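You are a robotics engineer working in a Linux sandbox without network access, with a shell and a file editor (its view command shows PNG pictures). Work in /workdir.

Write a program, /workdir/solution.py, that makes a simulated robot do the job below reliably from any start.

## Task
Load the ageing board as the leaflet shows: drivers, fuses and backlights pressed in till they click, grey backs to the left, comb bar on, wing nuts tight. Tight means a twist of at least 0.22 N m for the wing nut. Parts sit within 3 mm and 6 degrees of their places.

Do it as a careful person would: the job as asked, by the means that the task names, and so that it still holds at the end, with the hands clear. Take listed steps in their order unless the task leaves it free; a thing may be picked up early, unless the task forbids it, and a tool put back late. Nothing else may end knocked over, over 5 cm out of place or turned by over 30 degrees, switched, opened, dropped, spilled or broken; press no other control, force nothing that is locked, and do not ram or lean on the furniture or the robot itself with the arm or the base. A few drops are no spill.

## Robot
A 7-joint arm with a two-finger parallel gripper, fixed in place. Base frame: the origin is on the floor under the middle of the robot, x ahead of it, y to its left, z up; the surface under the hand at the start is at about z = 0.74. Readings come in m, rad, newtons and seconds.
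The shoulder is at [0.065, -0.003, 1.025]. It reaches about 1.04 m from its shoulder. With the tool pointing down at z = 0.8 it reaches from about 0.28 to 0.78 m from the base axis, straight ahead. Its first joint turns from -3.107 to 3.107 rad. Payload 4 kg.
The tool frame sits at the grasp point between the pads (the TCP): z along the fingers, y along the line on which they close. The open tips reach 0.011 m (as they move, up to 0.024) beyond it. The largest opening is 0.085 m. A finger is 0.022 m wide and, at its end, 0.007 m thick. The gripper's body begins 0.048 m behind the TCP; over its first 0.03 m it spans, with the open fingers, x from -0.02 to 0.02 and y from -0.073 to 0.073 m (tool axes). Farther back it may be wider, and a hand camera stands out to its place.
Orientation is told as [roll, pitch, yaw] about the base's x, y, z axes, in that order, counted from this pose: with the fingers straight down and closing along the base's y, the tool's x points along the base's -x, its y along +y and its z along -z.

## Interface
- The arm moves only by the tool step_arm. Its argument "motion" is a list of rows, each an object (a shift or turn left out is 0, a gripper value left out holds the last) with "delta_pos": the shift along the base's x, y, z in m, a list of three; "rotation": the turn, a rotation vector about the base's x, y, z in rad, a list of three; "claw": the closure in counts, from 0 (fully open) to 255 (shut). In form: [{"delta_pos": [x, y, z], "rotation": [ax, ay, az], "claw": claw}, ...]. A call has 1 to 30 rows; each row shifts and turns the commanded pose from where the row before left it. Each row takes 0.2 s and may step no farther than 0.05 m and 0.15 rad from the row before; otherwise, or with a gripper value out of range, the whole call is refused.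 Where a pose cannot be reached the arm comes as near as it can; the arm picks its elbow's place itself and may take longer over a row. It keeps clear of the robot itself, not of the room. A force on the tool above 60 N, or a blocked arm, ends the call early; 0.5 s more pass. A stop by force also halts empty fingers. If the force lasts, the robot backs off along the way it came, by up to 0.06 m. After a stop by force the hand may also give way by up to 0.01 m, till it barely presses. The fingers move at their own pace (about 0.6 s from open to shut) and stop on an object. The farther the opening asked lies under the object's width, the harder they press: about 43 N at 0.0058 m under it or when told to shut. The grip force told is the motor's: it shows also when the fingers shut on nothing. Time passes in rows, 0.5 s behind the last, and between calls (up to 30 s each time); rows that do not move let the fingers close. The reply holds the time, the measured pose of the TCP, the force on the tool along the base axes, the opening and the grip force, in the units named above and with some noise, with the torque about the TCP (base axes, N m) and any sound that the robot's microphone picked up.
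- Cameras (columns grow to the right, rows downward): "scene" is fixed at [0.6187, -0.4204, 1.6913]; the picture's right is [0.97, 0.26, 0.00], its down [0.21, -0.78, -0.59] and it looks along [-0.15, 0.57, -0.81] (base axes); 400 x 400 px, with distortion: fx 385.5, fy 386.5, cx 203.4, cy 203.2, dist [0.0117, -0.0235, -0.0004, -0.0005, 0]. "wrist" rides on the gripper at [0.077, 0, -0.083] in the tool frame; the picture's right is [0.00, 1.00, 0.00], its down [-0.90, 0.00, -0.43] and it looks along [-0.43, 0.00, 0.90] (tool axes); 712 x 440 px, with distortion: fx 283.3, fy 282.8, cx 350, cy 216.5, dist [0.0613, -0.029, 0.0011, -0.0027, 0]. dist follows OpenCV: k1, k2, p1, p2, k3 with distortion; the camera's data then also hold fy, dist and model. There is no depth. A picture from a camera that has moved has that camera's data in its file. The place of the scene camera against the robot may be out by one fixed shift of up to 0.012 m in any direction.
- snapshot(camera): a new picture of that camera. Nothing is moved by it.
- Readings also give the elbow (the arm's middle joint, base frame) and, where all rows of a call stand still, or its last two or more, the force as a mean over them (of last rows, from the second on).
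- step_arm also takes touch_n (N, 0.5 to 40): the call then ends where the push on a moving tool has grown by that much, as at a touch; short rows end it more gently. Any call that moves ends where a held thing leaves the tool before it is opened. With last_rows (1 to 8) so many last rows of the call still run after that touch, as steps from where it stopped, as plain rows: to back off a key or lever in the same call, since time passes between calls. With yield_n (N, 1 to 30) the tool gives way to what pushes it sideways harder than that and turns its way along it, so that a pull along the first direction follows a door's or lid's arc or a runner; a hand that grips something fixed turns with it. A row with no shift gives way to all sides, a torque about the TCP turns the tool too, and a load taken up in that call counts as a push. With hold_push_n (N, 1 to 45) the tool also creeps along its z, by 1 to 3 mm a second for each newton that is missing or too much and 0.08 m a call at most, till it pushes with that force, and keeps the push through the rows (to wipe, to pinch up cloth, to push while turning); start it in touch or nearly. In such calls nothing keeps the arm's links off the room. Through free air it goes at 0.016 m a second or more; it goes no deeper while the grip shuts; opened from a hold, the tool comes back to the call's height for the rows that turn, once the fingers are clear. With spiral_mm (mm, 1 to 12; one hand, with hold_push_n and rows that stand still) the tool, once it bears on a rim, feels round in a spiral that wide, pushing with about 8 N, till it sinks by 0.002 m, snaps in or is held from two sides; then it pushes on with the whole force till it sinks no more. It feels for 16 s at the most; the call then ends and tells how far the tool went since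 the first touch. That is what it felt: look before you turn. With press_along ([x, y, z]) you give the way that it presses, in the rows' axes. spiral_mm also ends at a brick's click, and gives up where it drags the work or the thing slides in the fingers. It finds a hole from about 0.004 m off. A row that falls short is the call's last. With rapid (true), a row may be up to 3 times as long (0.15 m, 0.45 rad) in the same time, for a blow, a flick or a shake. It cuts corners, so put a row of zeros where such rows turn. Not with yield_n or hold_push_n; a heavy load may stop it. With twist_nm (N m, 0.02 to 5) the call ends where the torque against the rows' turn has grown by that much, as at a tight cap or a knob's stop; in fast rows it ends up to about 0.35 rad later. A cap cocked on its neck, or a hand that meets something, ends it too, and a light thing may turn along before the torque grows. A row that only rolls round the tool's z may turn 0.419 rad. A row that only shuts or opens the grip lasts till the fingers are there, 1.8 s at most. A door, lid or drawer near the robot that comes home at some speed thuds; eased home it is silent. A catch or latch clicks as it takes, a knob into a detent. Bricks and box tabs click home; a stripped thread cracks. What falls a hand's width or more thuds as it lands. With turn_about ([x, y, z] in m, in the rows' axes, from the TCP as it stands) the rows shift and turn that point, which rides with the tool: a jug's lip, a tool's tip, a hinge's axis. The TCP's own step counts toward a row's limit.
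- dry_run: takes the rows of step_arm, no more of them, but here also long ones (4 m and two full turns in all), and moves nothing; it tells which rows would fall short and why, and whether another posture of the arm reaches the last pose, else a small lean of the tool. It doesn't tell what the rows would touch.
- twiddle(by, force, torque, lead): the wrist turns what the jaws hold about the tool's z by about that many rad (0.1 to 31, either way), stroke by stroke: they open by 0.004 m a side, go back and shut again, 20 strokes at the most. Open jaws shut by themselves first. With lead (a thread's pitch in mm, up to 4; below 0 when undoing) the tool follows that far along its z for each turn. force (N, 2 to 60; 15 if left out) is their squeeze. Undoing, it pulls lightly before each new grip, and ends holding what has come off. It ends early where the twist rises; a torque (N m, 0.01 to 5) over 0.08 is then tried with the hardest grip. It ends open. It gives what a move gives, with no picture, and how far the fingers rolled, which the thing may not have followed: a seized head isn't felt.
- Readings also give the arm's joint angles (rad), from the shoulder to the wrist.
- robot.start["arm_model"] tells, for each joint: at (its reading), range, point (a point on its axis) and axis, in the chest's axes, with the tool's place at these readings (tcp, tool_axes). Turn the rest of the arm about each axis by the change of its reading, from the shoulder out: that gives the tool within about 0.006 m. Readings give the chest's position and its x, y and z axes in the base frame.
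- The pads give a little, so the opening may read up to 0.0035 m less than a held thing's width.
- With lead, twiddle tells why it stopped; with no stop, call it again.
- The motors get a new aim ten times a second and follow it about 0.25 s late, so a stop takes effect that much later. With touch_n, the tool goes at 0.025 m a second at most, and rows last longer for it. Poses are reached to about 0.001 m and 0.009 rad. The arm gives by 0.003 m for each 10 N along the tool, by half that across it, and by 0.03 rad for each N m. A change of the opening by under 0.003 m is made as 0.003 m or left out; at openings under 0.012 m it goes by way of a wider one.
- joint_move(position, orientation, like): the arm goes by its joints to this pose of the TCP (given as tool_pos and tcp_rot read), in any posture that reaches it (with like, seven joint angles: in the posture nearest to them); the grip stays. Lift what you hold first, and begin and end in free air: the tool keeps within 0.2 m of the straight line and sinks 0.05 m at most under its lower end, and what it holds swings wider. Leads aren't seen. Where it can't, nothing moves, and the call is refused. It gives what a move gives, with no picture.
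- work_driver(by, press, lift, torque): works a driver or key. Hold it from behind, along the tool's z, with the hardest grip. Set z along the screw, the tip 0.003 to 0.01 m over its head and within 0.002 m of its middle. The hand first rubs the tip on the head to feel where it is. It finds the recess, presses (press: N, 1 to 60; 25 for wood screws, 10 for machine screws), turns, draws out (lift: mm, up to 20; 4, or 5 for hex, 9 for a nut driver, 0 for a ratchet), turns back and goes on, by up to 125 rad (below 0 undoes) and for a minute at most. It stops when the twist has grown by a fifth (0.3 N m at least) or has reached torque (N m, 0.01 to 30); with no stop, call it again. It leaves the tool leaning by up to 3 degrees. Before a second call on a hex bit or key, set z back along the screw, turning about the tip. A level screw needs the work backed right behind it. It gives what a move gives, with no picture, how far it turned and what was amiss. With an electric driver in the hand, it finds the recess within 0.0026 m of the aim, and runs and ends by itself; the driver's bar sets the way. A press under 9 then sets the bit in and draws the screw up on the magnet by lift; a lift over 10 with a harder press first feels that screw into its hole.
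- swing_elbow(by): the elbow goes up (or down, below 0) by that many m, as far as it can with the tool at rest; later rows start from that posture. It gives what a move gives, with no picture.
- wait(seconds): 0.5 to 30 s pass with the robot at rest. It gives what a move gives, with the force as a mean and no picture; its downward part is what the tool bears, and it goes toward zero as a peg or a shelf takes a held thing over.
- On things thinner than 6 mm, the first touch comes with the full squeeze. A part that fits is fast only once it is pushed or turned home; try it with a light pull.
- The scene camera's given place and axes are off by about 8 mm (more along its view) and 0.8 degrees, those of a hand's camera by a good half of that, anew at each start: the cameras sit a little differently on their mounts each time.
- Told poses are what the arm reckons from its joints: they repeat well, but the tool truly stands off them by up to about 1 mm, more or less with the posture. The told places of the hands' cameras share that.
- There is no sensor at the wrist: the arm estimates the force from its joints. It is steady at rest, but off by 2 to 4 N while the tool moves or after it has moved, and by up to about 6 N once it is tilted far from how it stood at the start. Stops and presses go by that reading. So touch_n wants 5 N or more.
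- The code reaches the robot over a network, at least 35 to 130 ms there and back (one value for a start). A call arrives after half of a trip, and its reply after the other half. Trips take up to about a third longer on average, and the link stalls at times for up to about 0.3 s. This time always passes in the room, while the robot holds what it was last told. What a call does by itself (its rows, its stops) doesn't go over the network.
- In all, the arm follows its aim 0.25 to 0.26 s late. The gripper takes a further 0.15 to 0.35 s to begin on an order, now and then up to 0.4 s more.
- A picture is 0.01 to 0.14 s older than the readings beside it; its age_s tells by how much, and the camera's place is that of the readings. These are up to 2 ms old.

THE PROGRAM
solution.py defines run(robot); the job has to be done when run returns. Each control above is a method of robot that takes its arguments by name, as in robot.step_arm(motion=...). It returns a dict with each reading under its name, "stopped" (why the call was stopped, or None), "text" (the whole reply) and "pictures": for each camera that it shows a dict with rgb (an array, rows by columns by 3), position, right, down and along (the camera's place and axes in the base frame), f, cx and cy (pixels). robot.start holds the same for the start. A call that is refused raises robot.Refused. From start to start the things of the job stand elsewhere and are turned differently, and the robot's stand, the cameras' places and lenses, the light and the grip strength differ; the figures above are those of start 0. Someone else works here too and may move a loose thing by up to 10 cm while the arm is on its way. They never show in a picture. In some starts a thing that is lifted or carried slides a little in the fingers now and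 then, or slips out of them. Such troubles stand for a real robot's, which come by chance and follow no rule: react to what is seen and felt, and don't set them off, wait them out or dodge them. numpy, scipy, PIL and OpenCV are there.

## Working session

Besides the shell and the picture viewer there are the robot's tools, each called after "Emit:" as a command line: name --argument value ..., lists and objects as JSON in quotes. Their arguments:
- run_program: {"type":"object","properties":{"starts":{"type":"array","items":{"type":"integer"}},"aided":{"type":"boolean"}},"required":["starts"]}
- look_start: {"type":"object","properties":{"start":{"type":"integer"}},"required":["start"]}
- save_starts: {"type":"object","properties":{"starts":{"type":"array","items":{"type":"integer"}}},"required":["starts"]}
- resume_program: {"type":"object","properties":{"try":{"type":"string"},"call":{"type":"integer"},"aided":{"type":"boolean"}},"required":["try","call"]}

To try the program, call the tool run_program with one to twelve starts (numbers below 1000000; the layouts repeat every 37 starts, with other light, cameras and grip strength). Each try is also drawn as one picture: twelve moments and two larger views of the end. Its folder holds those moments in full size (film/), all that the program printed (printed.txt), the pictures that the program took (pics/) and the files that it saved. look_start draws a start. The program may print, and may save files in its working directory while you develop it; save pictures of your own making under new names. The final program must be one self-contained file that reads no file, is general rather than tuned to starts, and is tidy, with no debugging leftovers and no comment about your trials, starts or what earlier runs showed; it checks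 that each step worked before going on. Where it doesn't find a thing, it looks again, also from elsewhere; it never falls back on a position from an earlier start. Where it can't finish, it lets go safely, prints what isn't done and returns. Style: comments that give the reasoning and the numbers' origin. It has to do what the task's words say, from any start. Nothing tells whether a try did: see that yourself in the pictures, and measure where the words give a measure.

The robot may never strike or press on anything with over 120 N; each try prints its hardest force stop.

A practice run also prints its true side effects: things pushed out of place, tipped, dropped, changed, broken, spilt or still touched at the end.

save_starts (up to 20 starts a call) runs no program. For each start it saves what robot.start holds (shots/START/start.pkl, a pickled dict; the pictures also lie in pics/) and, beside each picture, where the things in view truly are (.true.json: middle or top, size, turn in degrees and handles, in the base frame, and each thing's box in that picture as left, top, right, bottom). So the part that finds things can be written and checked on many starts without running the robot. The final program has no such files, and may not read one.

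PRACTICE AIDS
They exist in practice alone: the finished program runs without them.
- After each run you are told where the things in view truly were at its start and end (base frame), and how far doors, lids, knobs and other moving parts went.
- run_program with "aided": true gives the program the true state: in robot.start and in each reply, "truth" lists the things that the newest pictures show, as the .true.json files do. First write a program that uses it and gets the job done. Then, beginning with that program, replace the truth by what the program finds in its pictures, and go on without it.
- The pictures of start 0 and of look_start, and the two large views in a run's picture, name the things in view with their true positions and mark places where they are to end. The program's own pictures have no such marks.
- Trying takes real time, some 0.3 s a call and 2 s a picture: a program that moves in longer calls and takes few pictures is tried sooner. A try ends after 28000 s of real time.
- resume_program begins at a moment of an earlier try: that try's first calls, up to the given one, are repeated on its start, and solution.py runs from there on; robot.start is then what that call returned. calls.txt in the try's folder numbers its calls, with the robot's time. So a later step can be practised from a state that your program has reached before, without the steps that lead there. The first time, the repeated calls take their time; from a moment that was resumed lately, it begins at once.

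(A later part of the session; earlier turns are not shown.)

```bash
cd /workdir && cat src/30_arm.py src/40_things.py
```

```text
# ---------------------------------------------------------------- the arm

TOOL_DOWN = np.diag([-1.0, 1.0, -1.0])      # the tool's axes at roll = pitch = yaw = 0
DOWN = [0.0, 0.0, -1.0]
FULL_OPEN = 0.0853
WRIST = 0.31                                # from the TCP back to where the wrist bends (arm_model)
CAMERA = np.array([0.077, 0.0, -0.083])     # the hand camera's place in the tool frame


def tip_reach(width):
    """How far the finger tips stand beyond the TCP. The fingers swing on 57.5 mm links, which
    gives the stated 11 mm when open and 24 mm when shut."""
    return np.sqrt(0.0575 ** 2 - (width / 2 - 0.0056) ** 2) - 0.033


@functools.lru_cache(maxsize=256)
def hand_boxes(width):
    """The hand in the tool frame: pads, two steps for the slanting links behind each, the upper
    links; then the gripper's body, the wrist, the camera, and the arm's own camera housing."""
    y, tip = width / 2 / MM, tip_reach(width) / MM
    fingers = [box((-x, x), (s * (y + inner), s * (y + outer)), (back, front)) for s in (-1, 1)
               for x, inner, outer, back, front in ((11, 0, 7.5, tip - 38, tip), (13.5, 3, 16, tip - 26, tip - 16),
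                                                    (13.5, 3, 25, tip - 38, tip - 26), (20, 1, 34, -48, tip - 38))]
    return Boxes.around(*fingers, box((-20, 20), (-73, 73), (-78, -48)), box((-50, 50), (-50, 50), (-360, -76)),
                        box((40, 105), (-28, 28), (-112, -57)), box((40, 86), (-45, 45), (-190, -135)))


def hand_axes(side, lean=0.0):
    """Tool axes with the camera on the level side `side`; lean > 0 swings the fingers that way."""
    x = level(side)
    y = np.cross(-UP, x)
    return turn(y * lean) @ np.column_stack([x, y, -UP])


def rising(tool):
    """The steepest way up that slides along the pads' faces."""
    return unit(UP - tool.y[2] * tool.y)


def stance(pose):
    """The yaw and lean of hand_axes that come nearest to the pose, and the turn left over."""
    side = level(np.cross(pose.y, -UP))
    lean = np.arctan2(pose.z @ side, -pose.z[2])
    return bearing(side), lean, hand_axes(side, lean).T @ pose.R


def sweep(a, b, step=0.03, swing=0.12):
    """Poses on the way from a to b. The wrist goes round the base on an arc, and the hand yaws
    the way round that keeps its camera from passing the robot's side, where the last joint ends."""
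    ends = []
    for pose in (a, b):
        yaw, lean, rest = stance(pose)
        wrist = pose.p - WRIST * pose.z
        ends.append([span(wrist), bearing(wrist), pose.p[2], wrap(yaw - bearing(wrist)), lean,
                     *Rotation.from_matrix(rest).as_rotvec()])

    def poses(count):
        for radius, out, z, yaw, lean, *rest in np.linspace(*ends, count + 1):
            R = hand_axes(heading(out + yaw), lean) @ turn(rest)
            yield Pose([*(radius * heading(out) + WRIST * R[:, 2])[:2], z], R)

    trial = list(poses(10))
    pace = max(max(np.linalg.norm(q.p - p.p) / step, np.linalg.norm(turn_between(p.R, q.R)) / swing)
               for p, q in zip(trial, trial[1:]))
    return list(poses(int(10 * pace) + 1))


class Kinematics:
    """The arm's joints, from the model that the robot gives at the start."""

    def __init__(self, start):
        model = start["arm_model"]
        chest = Pose(start["chest position"], np.array(start["chest axes"]).T)
        self.zero = np.array(model["at"])
        self.low, self.high = np.array(model["range"]).T
        self.points, self.axes = chest(model["point"]), np.array(model["axis"]) @ chest.R.T
        self.tool = chest @ Pose(model["tcp"], np.array(model["tool_axes"]).T)

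    def forward(self, q):
        """The tool's pose, and a point on each joint's axis with that axis."""
        R, p = np.eye(3), np.zeros(3)
        points, axes = np.empty((7, 3)), np.empty((7, 3))
        for k in range(7):
            points[k], axes[k] = R @ self.points[k] + p, R @ self.axes[k]
            R = R @ turn(self.axes[k] * (q[k] - self.zero[k]))
            p = points[k] - R @ self.points[k]
        return Pose(p, R) @ self.tool, points, axes

    def solve(self, goal, seed, margin=0.12):
        """Joint angles near `seed` that reach the goal with the elbow up, or None."""
        q = np.array(seed, float)
        low, high = self.low + margin, self.high - margin
        low[3] += 0.25          # a nearly straight elbow cannot follow small corrections
        for _ in range(40):
            tool, points, axes = self.forward(q)
            miss = np.concatenate([goal.p - tool.p, 0.3 * cv2.Rodrigues(goal.R @ tool.R.T)[0][:, 0]])
            J = np.vstack([np.cross(axes, tool.p - points).T, 0.3 * axes.T])
            over = np.clip(q, low, high) - q
            pull = np.where(over != 0, 0.3, 0.0)
            pull[2] += 2e-5     # the third joint swings the elbow out, and is best left at 0
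            want = np.where(over != 0, over, -q)
            step = np.linalg.solve(J.T @ J + np.diag(pull + 2e-4), J.T @ miss + pull * want)
            q += step * min(1, 0.4 / (np.abs(step).max() + 1e-9))
            if np.abs(step).max() < 4e-3:
                break
        ok = np.linalg.norm(miss) < 2e-3 and np.abs(over).max() < 0.03 and abs(q[2]) < 1.1
        return q if ok else None

    def posture(self, goal):
        """The elbow-up posture that reaches the goal, or None. It is found by leaning the hand
        over from straight down, so that the wrist never has to flip."""
        yaw, lean, rest = stance(goal)
        wrist = goal.p - WRIST * goal.z
        if not 0.24 < np.linalg.norm(wrist - self.points[1]) < 0.73:    # upper arm 0.42, forearm 0.314
            return None
        q = np.array([bearing(wrist), 0.5, 0, 1.5, 0, 1.1, 0])
        tool, _, axes = self.forward(q)
        q[6] = np.arctan2(np.cross(tool.x, heading(yaw)) @ axes[6], tool.x @ heading(yaw))
        for share in np.linspace(0, 1, 1 + int(np.ceil(abs(lean) / 0.2))) if abs(lean) > 0.01 else (1.0,):
            R = hand_axes(heading(yaw), share * lean) @ rest
            q = self.solve(Pose(wrist + WRIST * R[:, 2], R), q)
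            if q is None:
                return None
        return q

    def forearm(self, q):
        """A box round the arm from the elbow to the wrist."""
        elbow, wrist = self.forward(q)[1][[3, 5]]
        length = np.linalg.norm(wrist - elbow) / MM
        return Boxes.around(box((-50, 50), (-50, 50), (0, length))).at(Pose(elbow, turn(turn_onto(UP, wrist - elbow))))

    @staticmethod
    def strain(q):
        """Grows as the elbow swings out or straightens and as the wrist nears its limits."""
        return (q[2] ** 2 + 0.05 * (q[4] ** 2 + q[6] ** 2) + 2 * max(abs(q[6]) - 2.4, 0)
                + 2 * max(abs(q[5]) - 1.7, 0) + 2 * max(0.7 - q[3], 0) + 2 * max(q[3] - 2.25, 0))


class Arm:
    """Moves by poses instead of rows, and keeps the last readings and the sounds heard.

    The arm follows its commanded pose with a dead band of 1 mm and 0.009 rad. Rows are counted
    from that commanded pose, so it is tracked here as `aim`; counting from the measured pose
    would add the dead band twice.
    """

    STILL = {"delta_pos": [0.0, 0.0, 0.0]}
    GIVE = 0.46 * MM        # how far the aim lies past the tool for each newton of a downward push

    def __init__(self, robot):
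        self.robot, self.reply = robot, robot.start
        self.kinematics = Kinematics(robot.start)
        self.aim, self.sounds = self.pose, ""

    @property
    def pose(self):
        return Pose(self.reply["tool_pos"],
                    Rotation.from_euler("xyz", self.reply["tcp_rot"]).as_matrix() @ TOOL_DOWN)

    @property
    def width(self):
        return self.reply["width"]

    @property
    def force(self):
        return np.array(self.reply.get("mean force", self.reply["contact_force"]))

    def call(self, name, **arguments):
        try:
            self.reply = getattr(self.robot, name)(**arguments)
        except self.robot.Refused as refusal:
            raise Trouble(f"{name} was refused: {refusal}") from None
        self.sounds += str(self.reply.get("heard", ""))
        return self.reply["stopped"]

    def rows(self, rows, **options):
        """Runs rows in as many calls as they need. Returns why it stopped early, or None."""
        for k in range(0, len(rows), 30):
            for row in rows[k:k + 30]:
                self.aim = self.aim.nudged(row.get("delta_pos", [0.0] * 3) + row.get("rotation", [0.0] * 3))
            stopped = self.call("step_arm", motion=rows[k:k + 30], **options)
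            if stopped:
                return stopped
        return None

    def path(self, poses, step=0.048, swing=0.148):
        """Rows from the commanded pose through the given poses in straight lines."""
        rows, last = [], self.aim
        for pose in poses:
            shift, rotation = pose.p - last.p, turn_between(last.R, pose.R)
            n = int(max(np.linalg.norm(shift) / step, np.linalg.norm(rotation) / swing)) + 1
            rows += [{"delta_pos": (shift / n).tolist(), "rotation": (rotation / n).tolist()}] * n
            last = pose
        return rows

    def move(self, *poses, step=0.048, opening=None):
        """A move through free air."""
        rows = self.path(poses, step) + [self.STILL] * 3       # the arm takes a second to settle
        if opening is not None:
            rows[0] = dict(rows[0], claw=self.claw(opening))
        stopped = self.rows(rows)
        off = np.concatenate([self.pose.p - self.aim.p, turn_between(self.aim.R, self.pose.R)])
        if stopped:
            self.aim = self.pose
            raise Trouble(f"a move was stopped: {stopped}")
        # Beyond the dead band the commanded pose is not where it was thought to be.
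        if np.linalg.norm(off[:3]) > 2.5 * MM or np.linalg.norm(off[3:]) > 0.025:
            self.aim = self.pose
        else:
            self.aim = self.aim.nudged(0.2 * off)

    def lower(self, z, touch, way=UP):
        """Goes down along the line `way` to the height z, or till it meets `touch` newtons. Returns by
        how much it stayed above z."""
        def level_with(height):
            return self.aim.shifted(way * (height - self.aim.p[2]) / way[2])

        if self.rows(self.path([level_with(z)], 4 * MM), touch_n=touch):
            self.aim = level_with(self.pose.p[2])
        return self.pose.p[2] - z

    def press(self, force, rows=(STILL,) * 5, **options):
        """Pushes straight down through the rows. Returns why it stopped early, or None.
        A spiral leaves the aim where the tool is."""
        stopped = self.rows(list(rows), hold_push_n=force, press_along=DOWN, **options)
        base = self.pose if options else self.aim
        self.aim = base.raised(self.pose.p[2] - self.GIVE * self.force[2] - base.p[2])
        return stopped

    @staticmethod
    def roll_rows(angle, pace):
        n = int(abs(angle) / pace) + 1
        return [{"rotation": [0.0, 0.0, angle / n]}] * n

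    def roll(self, angle, pace=0.14, **options):
        """Turns about the upright by `pace` rad a row. Returns why it stopped early, or None."""
        stopped = self.rows(self.roll_rows(angle, pace), **options)
        if stopped:
            self.aim = self.pose
        return stopped

    def ease_off(self):
        """Takes the push away without pulling. Up to 4 N may be the reading's own error."""
        for _ in range(3):
            if self.force[2] > 4:
                self.rows(self.path([self.aim.raised(self.GIVE * (self.force[2] - 2))], 6 * MM) + [self.STILL] * 2)

    def joint_move(self, pose):
        angles = Rotation.from_matrix(pose.R @ TOOL_DOWN).as_euler("xyz")
        self.call("joint_move", position=pose.p.tolist(), orientation=angles.tolist(),
                  like=self.kinematics.posture(pose).tolist())
        self.aim = self.pose

    @staticmethod
    def claw(opening):
        return int(np.clip(round((FULL_OPEN - opening) * 3000), 0, 255))    # 3 counts to the mm

    def grip(self, opening):
        self.rows([{"claw": self.claw(opening)}, self.STILL])


# ---------------------------------------------------------------- the things of the job
# All sizes are in mm, measured in the hand camera's pictures by fitting these same models.
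# A fixture's frame lies in the middle of its top, with x to the right and y away from the robot.

COLOURS = ("white", "green", "orange")      # the leaflet's order
ZONES = (-78, 0, 78)
CARD_SOCKETS = [x + dx for x in ZONES for dx in (-26, 0, 26)]
STUDS = (-140, 140)
BOARD_HEIGHT, PLATE_HEIGHT = 21.5, 4        # of the tops over the table
SOCKET_HEIGHT, STUD_HEIGHT = 10, 106
PITCH = 1.25 * MM                           # of the studs' M8 thread


def centred(x, y, half_x, half_y, zs):
    return box((x - half_x, x + half_x), (y - half_y, y + half_y), zs)


class Fixture:
    """A thing that stays put: its model, the box it stands on, and the boxes of what stands on that."""

    def __init__(self, marks, base, fittings):
        self.model, self.base, self.fittings = Model(marks), Boxes.around(base), Boxes.around(*fittings)


SOCKETS = ([centred(x - 17, -37, 11.3, 3.15, (0, SOCKET_HEIGHT)) for x in ZONES]
           + [centred(x + 19, -37, 10.5, 2.85, (0, SOCKET_HEIGHT)) for x in ZONES]
           + [centred(x, 23, 4.1, 13.3, (0, SOCKET_HEIGHT)) for x in CARD_SOCKETS])
STRIPES = [centred(x, -9.1, 37, 3.1, (-0.02, 0)) for x in ZONES]
PRINT = centred(0, 0, 150, 60, (-0.02, 0))
BOARD = Fixture([(s, DARK) for s in SOCKETS] + [(PRINT, GREENER)]
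                + [(centred(x, -5, 37.25, 50.9, (-0.02, 0)), LINE) for x in ZONES],
                centred(0, 0, 159, 65, (-BOARD_HEIGHT, 0)),
                SOCKETS + [rod(x, 18, (0, STUD_HEIGHT), 4) for x in STUDS]
                + [centred(x, 0, 10, 40, (-BOARD_HEIGHT, -15)) for x in (-166, 166)])      # its feet

PLATE_TOP, RACK_TOP = centred(0, 0, 87.85, 107.3, (-PLATE_HEIGHT, 0)), centred(0, 0, 97.8, 111.8, (-PLATE_HEIGHT, 0))
FUSE_HOLDERS, TUBE_PLACES = [(x, -30.6) for x in (-55, 0, 55)], [(x, 74.4) for x in (-40, 40)]
CARD_HOLDERS = list(itertools.product((65, 0, -65), (-75, 0, 75)))
PLATE = Fixture([(PLATE_TOP, REDDER)], PLATE_TOP,
                [centred(x, y, 11.8, 3.7, (0, 10)) for x in (-55, 0, 55) for y in (18, -30.6)]
                + [rod(x, -77.5, (0, 5), 3.5) for x in (-40, 40)]                           # pegs
                + [rod(x, y, (0, 2), 4) for x in (-80, 80) for y in (-99, 99)])             # screws
RACK = Fixture([(RACK_TOP, REDDER)], RACK_TOP,
               [centred(x, y, 5.2, 22.7, (0, 24.5)) for x, y in CARD_HOLDERS]
               + [rod(x, y, (0, 2), 4) for x in (-90, 90) for y in (-104, 104)])

# The leaflet is an A3 panel that leans back by 30 degrees on a flat foot. Its frame lies on the
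# table under the middle of its lower edge.
PANEL = Boxes.around(box((-211, 211), (0, 300), (-6, 0))).at(Pose(mm(0, 0, 5), turn(EX * 60 * DEG)))
LEAFLET = Model([(PANEL.corners()[0], PALER)])
LEAFLET_BOXES = PANEL + Boxes.around(box((-211, 211), (0, 200), (0, 6)))


class Kind:
    """A kind of part. Its frame has the origin under its foot, z up as it is fitted, x its long way.

    grips: (axis to close along, width, point to hold, how far the pads may reach past that point).
    spare_grips: more of them, good only for moving the part about.
    rests: the turns from upright (rotation vectors in degrees) in which it can lie on a flat top.
    twins: the number of turns about z that leave it the same.
    slant: how far from its z the hand may point when it is fitted, in degrees.
    play: how far it can lean in its holder, in degrees.
    """

    def __init__(self, name, solids, grips, rests, twins, slant, play=0, spare_grips=()):
        self.name, self.slant, self.play = name, slant * DEG, play
        self.model, self.boxes = Model([(s, ANY) for s in solids]), Boxes.around(*solids)
        self.corners = np.vstack(solids)
        self.middle = (self.corners.min(0) + self.corners.max(0)) / 2
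        self.radius = np.linalg.norm(self.corners - self.middle, axis=1).max()
        self.grips, self.spare_grips = ([(axis, width * MM, mm(*point), bite * MM) for axis, width, point, bite in some]
                                        for some in (grips, spare_grips))
        self.rests = [turn(np.multiply(r, DEG)) for r in rests]
        self.lies = self.rests + [np.eye(3)] * ((0, 0, 0) not in rests)       # a holder keeps it upright
        self.twins = [flat_pose((0, 0, 0), a) for a in np.arange(twins) * 2 * np.pi / twins]

    def resting(self, R, point):
        """The pose with axes R that has its middle over `point` and its lowest corner level with it."""
        return pose_with(R, self.middle, point - UP * ((self.corners - self.middle) @ R[2]).min())

    def lying(self, point, yaw):
        """The part at rest over the point, in each way that it can lie and at each turn from `yaw` on."""
        step = 90 if self.radius > 0.03 else 20       # a long part's direction is plain to see
        return [self.resting(turn(UP * (yaw + more * DEG)) @ R, point) for R in self.lies
                for more in range(0, 360 // len(self.twins) if abs(R[2, 2]) > 0.99 else 360, step)]


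WING = [(8.1, 2.4), (12.15, 3.3), (18.8, 13.1), (17.6, 20.2), (12.3, 20.2), (6.9, 11.65)]
DRIVER = Kind("driver", [centred(0, 0, 11.8, 6.75, (8.1, 29.8)), centred(0, 0, 8, 0.6, (0, 8.1))],
              [(EX, 24, (0, 0, 20), 9), (EY, 14, (0, 0, 20), 9), (UP, 30, (0, 0, 15), 6)],
              [(90, 0, 0), (0, 90, 0), (180, 0, 0)], twins=2, slant=60, spare_grips=[(UP, 21.7, (0, 0, 19), 3)])
FUSE = Kind("fuse", [centred(0, 0, 9.5, 2.5, (7, 20)), centred(0, 0, 7.3, 0.4, (0, 7))],
            [(EY, 5, (0, 0, 15.5), 5.5), (EX, 19, (0, 0, 14.5), 4)],
            [(90, 0, 0), (0, 90, 0), (180, 0, 0)], twins=2, slant=60, play=8, spare_grips=[(UP, 20, (0, 0, 10), 3)])
# A backlight's grey back is on its +y side; its tab is 5 mm off the middle, so it has no twin.
CARD = Kind("backlight", [centred(0, 0, 19, 1.5, (8, 85)), centred(5, 0, 10, 0.6, (0, 8))],
            [(EY, 3, (5, 0, 76), 7), (EX, 38, (0, 0, 76), 8)],
            [(90, 0, 0), (-90, 0, 0)], twins=1, slant=75, play=2,
            spare_grips=[(EX, 38, (0, 0, z), 7) for z in (46, 17)]
            + [(EY, 3, (x, 0, z), 5) for x in (-13, 13) for z in (76, 46, 17)])
TUBE = Kind("spacer tube", [rod(0, 0, (0, 82), 9)], [(EX, 18, (0, 0, 72), 8)],
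            [(0, 0, 0), (90, 0, 0)], twins=12, slant=75, spare_grips=[(EX, 18, (0, 0, z), 7) for z in (41, 10)])
BAR = Kind("comb bar", [centred(0, 0, 153, 12, (0, 14))], [(EY, 24, (0, 0, 10.5), 3.5)],
           [(0, 0, 0)], twins=2, slant=25)
NUT = Kind("wing nut", [rod(0, 0, (0, 10.4), 8)] + [mm(*[(s * x, y, z) for x, z in WING for y in (-2, 2)])
                                                     for s in (-1, 1)],
           [(EX, 37.6, (0, 0, 13.5), 8)],
           [(0, 0, 0), (90, 0, 0), (121.4, 0, 0), (180, 0, 0)], twins=2, slant=3, spare_grips=[(EY, 16, (0, 0, 5), 4)])


class Part:
    """One part. Its pose is None while its place is not known, and while it is in the hand."""

    def __init__(self, kind, colour, pose=None):
        self.kind, self.colour, self.pose = kind, colour, pose
        self.likely = None          # the pose to look for it in first
        self.fitted = False
        self.measured = False       # in depth, by several pictures; else its holder gave the pose

    def doubt(self, likely):
        """The part has to be looked for before it is handled again."""
        self.pose, self.likely = None, likely

    @property
    def colours(self):
        return {self.colour, "white"} if self.kind is CARD else {self.colour}      # grey counts as white

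    @property
    def middle(self):
        return self.pose(self.kind.middle)


class Slot:
    """A place on the board: the pose of the part that is home there, and the height (mm) of the
    socket or stud at which the part's foot first meets it."""

    def __init__(self, name, kind, colour, place, mouth, yaw=0.0):
        self.name, self.kind, self.colour = name, kind, colour
        self.pose, self.depth = flat_pose(mm(*place), yaw), (mouth - place[2]) * MM


def leaflet_steps(zone_colours):
    """The slots in the leaflet's order. In each zone the driver is on the left and the fuse on the
    right; a backlight turned by 90 degrees has its grey back to the left."""
    zones = [(colour, ZONES[zone_colours.index(colour)]) for colour in COLOURS]
    ends = list(zip(("left", "right"), STUDS))
    return ([Slot(f"{c} driver", DRIVER, c, (x - 17, -38, 2), SOCKET_HEIGHT) for c, x in zones]
            + [Slot(f"fuse of the {c} zone", FUSE, "purple", (x + 19, -38, 3), SOCKET_HEIGHT) for c, x in zones]
            + [Slot(f"{c} backlight {k + 1}", CARD, c, (x + 26 * (k - 1), 18, 2), SOCKET_HEIGHT, 90 * DEG)
               for c, x in zones for k in range(3)]
            + [Slot(f"{end} spacer tube", TUBE, "white", (x, 18, 0), STUD_HEIGHT) for end, x in ends]
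            + [Slot("comb bar", BAR, "blue", (0, 18, 82), STUD_HEIGHT)]
            + [Slot(f"{end} wing nut", NUT, "white", (x, 18, 96), STUD_HEIGHT) for end, x in ends])
```

```bash
cd /workdir && cat src/50_bench.py
```

```text
# ---------------------------------------------------------------- what is where

# Colours after balancing a picture so that the table top shows as TABLE_COLOUR.
TABLE_COLOUR, BROWN, PRINT_GREEN = np.array([[46, 100, 88], [128, 104, 82], [50, 118, 72]], float)
PAINTS = {"white": (1, 1, 1), "green": (0.48, 1, 0.48), "orange": (1, 0.6, 0.16),
          "purple": (0.62, 0.36, 1), "blue": (0.25, 0.45, 1)}


def colour_scores(rgb):
    """How near each colour is in hue to each of PAINTS, as cosines."""
    rgb = np.asarray(rgb) / (np.linalg.norm(rgb, axis=-1, keepdims=True) + 1e-6)
    return rgb @ np.array([unit(paint) for paint in PAINTS.values()]).T


def lamp_colour(rgb):
    return COLOURS[colour_scores(rgb)[:3].argmax()]


def colour_at(views, points, screens=Boxes.around()):
    """The median colour of some points over the views that show them; black if none does."""
    seen = []
    for view in views:
        px = view.pixels(points)
        shown = view.sees(px) & ~blocked(view.pose.p, points, (view.hand + screens).planes())
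        seen.extend(view.sample(px[None], view.rgb)[0][shown])
    return np.median(seen, axis=0) if seen else np.zeros(3)


def disc(diameter):
    return cv2.getStructuringElement(cv2.MORPH_ELLIPSE, (int(diameter) | 1,) * 2)


def grid(frame, half_x, half_y, cell):
    """A table of points on the frame's level plane."""
    x, y = np.meshgrid(np.arange(-half_x, half_x, cell), np.arange(-half_y, half_y, cell))
    return frame(np.dstack([x, y, 0 * x]))


def coverage(views, points, test):
    """For each point the share of the views showing it in which its colour passes the test."""
    passed, shown = np.zeros((2, *points.shape[:2]), np.float32)
    for view in views:
        clear = view.filled.copy()
        view.paint(clear, view.hand.corners(), 0)
        px = view.pixels(points)
        clear = view.sample(px, clear, cv2.INTER_NEAREST)
        passed += clear * test(*view.sample(px, view.rgb).transpose(2, 0, 1))
        shown += clear
    return passed / np.maximum(shown, 1)


def find_patch(cover, points, inside, outside, yaws):
    """Slides and turns a stencil over the map, for the most cover inside and the least outside.

    inside and outside are lists of solids seen from above. Returns the stencil's pose and the
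    mean cover inside less that outside.
    """
    step, best = points[0, 1] - points[0, 0], (-1.0, None)
    cell, size = np.linalg.norm(step), np.abs(np.vstack(outside)).max() * 1.42
    x, y = np.meshgrid(*[np.arange(-int(size / cell), int(size / cell) + 1) * cell] * 2)
    spots = np.column_stack([x.ravel(), y.ravel(), 0 * x.ravel()])
    for yaw in yaws:
        inner, outer = (Boxes.around(*solids).grown(UP).at(flat_pose((0, 0, 0), yaw - bearing(step))).holds(spots)
                        for solids in (inside, outside))
        outer &= ~inner
        stencil = (inner / inner.sum() - outer / outer.sum()).reshape(x.shape).astype(np.float32)
        _, score, _, (col, row) = cv2.minMaxLoc(cv2.filter2D(cover, -1, stencil, borderType=cv2.BORDER_CONSTANT))
        if score > best[0]:
            best = score, flat_pose(points[row, col], yaw)
    return best[1], best[0]


def with_rim(solid):
    """A solid's corners pushed 20 mm outwards."""
    return solid + np.sign(solid) * 20 * MM


class Bench:
    """The places of the fixtures and the parts, and the specks: small cells in which something
    lies that has not been recognised yet."""

    CELL = 2 * MM
    STRANGE = 26        # grey levels; a bare top's grain and mottling stay under this

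    def __init__(self):
        self.table = 0.74       # the task's figure, until the board has been measured
        self.board = self.plate = self.rack = self.leaflet = None
        self.parts, self.zone_colours = [], ()
        self.specks, self.speck_colours = np.zeros((0, 3)), np.zeros(0, int)
        self.rim = None         # the table's edge, as rows (normal, offset)

    # Finding the fixtures.

    def find_board(self, views):
        """The print is greener than the table and has less blue in it."""
        points = grid(flat_pose([*views[0].pose.p[:2], self.table + BOARD_HEIGHT * MM]), 0.8, 0.8, 5 * MM)
        cover = coverage(views, points, lambda r, g, b: (g > 1.2 * r) & (b < 0.76 * g))
        guess, score = find_patch(cover, points, [PRINT], [with_rim(PRINT)], np.arange(0, 180, 3) * DEG)
        if score < 0.35:
            return False
        fits = [fit_pose(views, BOARD.model, guess @ flat_pose((0, 0, 0), yaw), (10, 10, 4), (0.3, 0.3, 3),
                         (8, 6, 4, 3, 2)) for yaw in (0, np.pi)]
        self.board, share = max(fits, key=lambda f: f[1])
        return share > 0.4

    def find_surroundings(self, views):
        """The table's edge, the two brown plates and the leaflet, which stand about square to the board."""
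        points = grid(flat_pose([*self.board.p[:2], self.table], bearing(self.board.x)), 0.8, 0.5, 4 * MM)
        teal = coverage(views, points, lambda r, g, b: (g > 1.3 * r) & (b > 0.7 * g) & (g > 30)) > 0.7
        _, patches = cv2.connectedComponents(cv2.morphologyEx(teal.astype(np.uint8), cv2.MORPH_OPEN, disc(5)))
        self.rim = ConvexHull(points[patches == np.bincount(patches[patches > 0]).argmax(), :2]).equations
        inland = self.inland(points) > 0.01
        yaws = bearing(self.board.x) + np.arange(-24, 25, 3) * DEG
        brown = inland * coverage(views, points, lambda r, g, b: (r > 1.08 * g) & (g > 1.05 * b))
        purple = coverage(views, points + 15 * MM * UP, lambda r, g, b: (b > 1.5 * g) & (r > 1.2 * g))
        plates = []
        for _ in range(2):
            pose, score = find_patch(brown, points, [PLATE_TOP], [with_rim(PLATE_TOP)], yaws)
            if score < 0.3:
                return False
            near = span(points - pose.p) < 0.16
            brown[near] = 0
            plates.append((purple[near].sum(), pose))
        (_, self.rack), (_, self.plate) = sorted(plates, key=lambda p: p[0])       # the fuses are on the plate
        pale = inland * coverage(views, points, lambda r, g, b: (r > 0.8 * g) & (b > 0.8 * g))
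        self.leaflet, score = find_patch(pale, points, [box((-211, 211), (0, 60), (0, 1))],
                                         [box((-241, 241), (-30, 30), (0, 1))], yaws)
        return score > 0.3 and self.fit_surroundings(views, (16, 12, 8, 5, 3))

    def fit_surroundings(self, views, reaches):
        shares = []
        for name, model, z in (("plate", PLATE.model, PLATE_HEIGHT), ("rack", RACK.model, PLATE_HEIGHT),
                               ("leaflet", LEAFLET, 0)):
            guess = getattr(self, name)
            pose, share = fit_pose(views, model, guess.raised(self.table + z * MM - guess.p[2]),
                                   (15, 15, 0.5), (0.05, 0.05, 4), reaches, spacing=6)
            setattr(self, name, pose)
            shares.append(share)
        return min(shares) > 0.1

    def calibrate(self, views, height_error):
        """Fits the board's pose together with the true seat of the camera on the hand, which is
        some 5 mm and half a degree from the told one. Returns that correction."""
        def place(x, k):
            # Moving the camera comes to the same as moving the board the other way.
            return views[k].pose @ (views[k].told @ Pose().nudged(x[:6])).inv() @ self.board.nudged(x[6:])

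        sigma = [*mm(6, 6, 6), 0.01, 0.01, 0.01, *mm(10, 10, height_error), 0.002, 0.002, 0.03]
        x, share = fit(views, BOARD.model, place, sigma, (12, 10, 8, 6, 4, 3, 2, 2), spacing=6)
        if share < 0.5:
            raise Trouble("the board does not look the same from all sides")
        self.board, mount = self.board.nudged(x[6:]), Pose().nudged(x[:6])
        self.table = self.board.p[2] - BOARD_HEIGHT * MM
        for view in views:
            view.pose = view.told @ mount
        return mount

    def take_stock(self, views):
        """Reads the zones' colours, and lists the parts. Those in holders are placed by their holders."""
        stripes = [colour_scores(colour_at(views, self.board(mm(*[(x + d, -9.1, 0) for d in (-20, 0, 20)]))))
                   for x in ZONES]
        order = max(itertools.permutations(range(3)), key=lambda o: sum(s[k] for s, k in zip(stripes, o)))
        self.zone_colours = [COLOURS[k] for k in order]
        self.parts = [Part(FUSE, "purple", self.plate @ flat_pose(mm(x, y - 1, 3))) for x, y in FUSE_HOLDERS]
        self.parts += [Part(TUBE, "white", self.plate @ flat_pose(mm(x, y, 0))) for x, y in TUBE_PLACES]
        cards = [Part(CARD, None, self.rack @ flat_pose(mm(x, y, 0), 90 * DEG)) for x, y in CARD_HOLDERS]
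        screens = Boxes.join(CARD.boxes.at(card.pose) for card in cards)
        for card in cards:
            # The front is more colourful than the grey back, or, if it is white, half as bright again.
            faces = [colour_at(views, card.pose(mm(*[(x, y, 70) for x in (-8, 0, 8)])), screens) for y in (-2, 2)]
            front = np.argmax([face.max() + np.ptp(face) for face in faces])
            card.colour, card.pose = lamp_colour(faces[front]), card.pose @ flat_pose((0, 0, 0), front * np.pi)
        self.parts += cards + [Part(BAR, "blue")] + [Part(DRIVER, colour) for colour in COLOURS[::-1]]
        self.parts += [Part(NUT, "white") for _ in STUDS]

    # The room that things take up.

    def inland(self, points):
        """How far inside the table's edge each point lies."""
        return -(points[..., :2] @ self.rim[:, :2].T + self.rim[:, 2]).max(-1)

    def tops(self):
        """The boxes that parts can lie on."""
        return Boxes.join([PLATE.base.at(self.plate), RACK.base.at(self.rack), BOARD.base.at(self.board)])

    def height_under(self, points):
        """The height of the table, plate or board under each point."""
        heights, tops = np.full(len(points), self.table), self.tops()
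        for k, pose in enumerate((self.plate, self.rack, self.board)):
            heights[tops[[k]].grown(UP).holds(points)] = pose.p[2]
        return heights

    def under(self, point):
        return np.append(point[:2], self.height_under(point[None]))

    def known(self, but=None):
        """The boxes of everything recognised that stands on the tops, but for one part."""
        return Boxes.join([BOARD.fittings.at(self.board), PLATE.fittings.at(self.plate), RACK.fittings.at(self.rack),
                           LEAFLET_BOXES.at(self.leaflet)]
                          + [p.kind.boxes.at(p.pose) for p in self.parts if p is not but and p.pose])

    def obstacles(self, but=None, margin=1.5 * MM):
        """What the hand must keep out of. A speck counts as 16 mm high, like a lying nut."""
        ground = Boxes.around(box((-2000, 2000), (-2000, 2000), (-50, 0))).at(flat_pose(UP * self.table))
        if self.leaflet is None:
            return ground.grown(UP * 0.28)      # until the leaflet is found, it may be anywhere
        low = self.specks[self.specks[:, 2] < self.table + 0.01]        # those on the board are mostly glare
        specks = Boxes(low + 8 * MM * UP, np.tile(np.eye(3), (len(low), 1, 1)), np.tile(mm(1, 1, 8), (len(low), 1)))
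        return (ground + self.tops()).grown(0.3 * MM) + (self.known(but) + specks).grown(margin)

    # Finding loose things.

    def strangeness(self, view, points, covers):
        """For a table of points: how far the view's colour there is from that of the bare top in any
        light (NaN where `covers` are in the way), that colour, and whether the top is the board's print."""
        top = view.filled.copy()
        view.paint(top, self.tops().corners()[:2], 2, rim=4)
        view.paint(top, self.tops().corners()[2:], 0)
        view.paint(top, [self.board(PRINT)], 3)
        view.paint(top, (covers + view.hand).corners(), 0)
        px = view.pixels(points)
        top = view.sample(px, top * view.filled, cv2.INTER_NEAREST)
        rgb = view.sample(px, view.rgb)
        off = [np.linalg.norm(rgb - np.clip(rgb @ bare / (bare @ bare), 0, 1.35)[..., None] * bare, axis=2)
               for bare in (TABLE_COLOUR, BROWN, PRINT_GREEN)]       # shadows darken without limit
        # An edge of a brown plate shows a mixture of the two colours.
        return np.choose(top, [np.nan, *off, np.abs(rgb @ unit(np.cross(TABLE_COLOUR, BROWN)))]), rgb, top == 3

    def votes(self, view, points, part):
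        """Which of a table of points show a colour of the part that no known thing accounts for."""
        votes = False
        for colour in part.colours:
            covers = [p.kind.boxes.at(p.pose) for p in self.parts if p.pose and colour in p.colours]
            covers += [Boxes.around(s).at(self.board) for s, c in zip(STRIPES, self.zone_colours) if c == colour]
            covers += [BOARD.fittings[len(SOCKETS):].at(self.board)] * (colour == "white")
            off, rgb, _ = self.strangeness(view, points, Boxes.join(covers + [LEAFLET_BOXES.at(self.leaflet)]))
            votes |= (off > self.STRANGE) & (colour_scores(rgb).argmax(-1) == list(PAINTS).index(colour))
        return votes

    def tumbled(self, views, part, point):
        """Poses at any tilt, best first, in which the part fills the space within 0.1 m of the point
        that shows its colour from all sides. Each climbs there from a random start by random steps."""
        cell, shape, kind, chance = 2.5 * MM, (80, 80, 48), part.kind, np.random.default_rng(0)
        corner = np.array([point[0] - 0.1, point[1] - 0.1, self.table])
        cubes = corner + cell * np.indices(shape).reshape(3, -1, shape[2]).transpose(1, 2, 0)
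        fill = np.mean([self.votes(view, cubes, part) for view in views], axis=0) ** 3
        fill *= (self.inland(cubes[:, :1]) > 0) & (cubes[..., 2] >= self.height_under(cubes[:, 0])[:, None])
        if (fill > 0.2).sum() < 8:
            return []
        starts = chance.choice(cubes.reshape(-1, 3), 300, p=(fill ** 2).ravel() / (fill ** 2).sum())
        fill = ndimage.gaussian_filter(fill.reshape(shape), 0.6)
        body = chance.uniform(kind.corners.min(0), kind.corners.max(0), (900, 3))
        body = body[kind.boxes.holds(body)][:120] - kind.middle

        def filling(p, R):
            where = (p[:, None] + body @ R.transpose(0, 2, 1) - corner) / cell
            return ndimage.map_coordinates(fill, where.transpose(2, 0, 1), order=1).mean(1)

        p, R = starts, Rotation.from_quat(chance.normal(size=(len(starts), 4))).as_matrix()
        score = filling(p, R)
        for scale in np.geomspace(1, 0.05, 160):
            step = scale * chance.normal(size=(len(p), 6)) * chance.random((len(p), 1))
            q, S = p + 0.4 * kind.radius * step[:, :3], Rotation.from_rotvec(step[:, 3:]).as_matrix() @ R
            new = filling(q, S)
            gain = new > score
            p[gain], R[gain], score[gain] = q[gain], S[gain], new[gain]
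        return [pose_with(R[k], kind.middle, p[k]) for k in np.argsort(-score)]

    def map_specks(self, views, frame, half_x, half_y):
        """Renews the specks in a rectangle. Glare wanders from view to view and things do not,
        so a cell holds something only if it looks strange in over two thirds of the views of it."""
        points = grid(frame, half_x, half_y, self.CELL)
        points[..., 2] = self.height_under(points.reshape(-1, 3)).reshape(points.shape[:2])
        covers = self.known() + Boxes.around(*STRIPES).at(self.board)
        off, rgb, on_print = map(np.array, zip(*(self.strangeness(v, points + 7 * MM * UP, covers) for v in views)))
        off[on_print != (points[..., 2] > self.table + 15 * MM)] = np.nan
        count = (~np.isnan(off)).sum(0)
        seen = (count >= 2) & (self.inland(points) > 25 * MM)
        pick = np.argsort(off, axis=0)[(count // 3,) + tuple(np.indices(count.shape))]       # NaN sorts last
        off = np.where(seen, np.take_along_axis(off, pick[None], 0)[0], 0).astype(np.float32)
        # What glare is left is wider than any part.
        strange = cv2.morphologyEx(off, cv2.MORPH_TOPHAT, disc(48 * MM / self.CELL)) > self.STRANGE
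        rows, cols = (2 * k for k in np.nonzero(strange[::2, ::2]))
        cells = np.rint((frame.inv()(self.specks)[:, :2] + [half_x, half_y]) / self.CELL).astype(int)
        within = ((cells >= 0) & (cells < seen.shape[::-1])).all(1)
        self.keep_specks(~(within & seen[cells[:, 1] * within, cells[:, 0] * within]))
        self.specks = np.vstack([self.specks, points[rows, cols]])
        self.speck_colours = np.append(self.speck_colours, colour_scores(rgb[pick[rows, cols], rows, cols]).argmax(1))

    def keep_specks(self, which):
        self.specks, self.speck_colours = self.specks[which], self.speck_colours[which]

    def enter(self, part, pose):
        """Notes where a part is. The specks on it and in a 7 mm fringe of blur are explained by it."""
        part.pose, part.measured = pose, True
        self.keep_specks(~part.kind.boxes.at(pose).grown(7 * MM).holds(self.specks + 7 * MM * UP))

    def heaps(self, part):
        """Groups of specks that have the part's colour and are no wider than it, the fullest first."""
        left = self.specks[np.isin(self.speck_colours, [list(PAINTS).index(c) for c in part.colours])]
        heaps = []
        while len(left):
            near = span(left[:, None] - left) < part.kind.radius + 3 * MM
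            middle = left[near[near.sum(1).argmax()]].mean(0)
            taken = span(left - middle) < part.kind.radius + 5 * MM
            heaps.append(left[taken])
            left = left[~taken]
        return [heap for heap in heaps if len(heap) >= 3]

    def free_spots(self, part):
        """Four places on the bare table with the most room round them, near the part and where
        the arm moves most freely, 0.58 m from its base."""
        points = grid(flat_pose(UP * self.table), 0.8, 0.8, 0.02).reshape(-1, 3)
        points = points[(np.abs(span(points) - 0.58) < 0.18) & (self.inland(points) > part.kind.radius + 0.03)]
        things = (self.known(part) + self.tops())
        room = np.linalg.norm(np.maximum(np.abs(np.einsum("nij,mni->mnj", things.R, points[:, None] - things.p))
                                         - things.half, 0), axis=2).min(1)
        room = np.minimum(room, span(points[:, None] - self.specks).min(1, initial=1)) - part.kind.radius
        worth = np.minimum(room, 0.07) - 0.15 * np.abs(span(points) - 0.58) - 0.04 * span(points - part.middle)
        spots = []
        for k in np.argsort(-worth):
            if room[k] > 0.015 and len(spots) < 4 and all(span(points[k] - spot) > 0.08 for spot in spots):
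                spots.append(points[k])
        return spots
```

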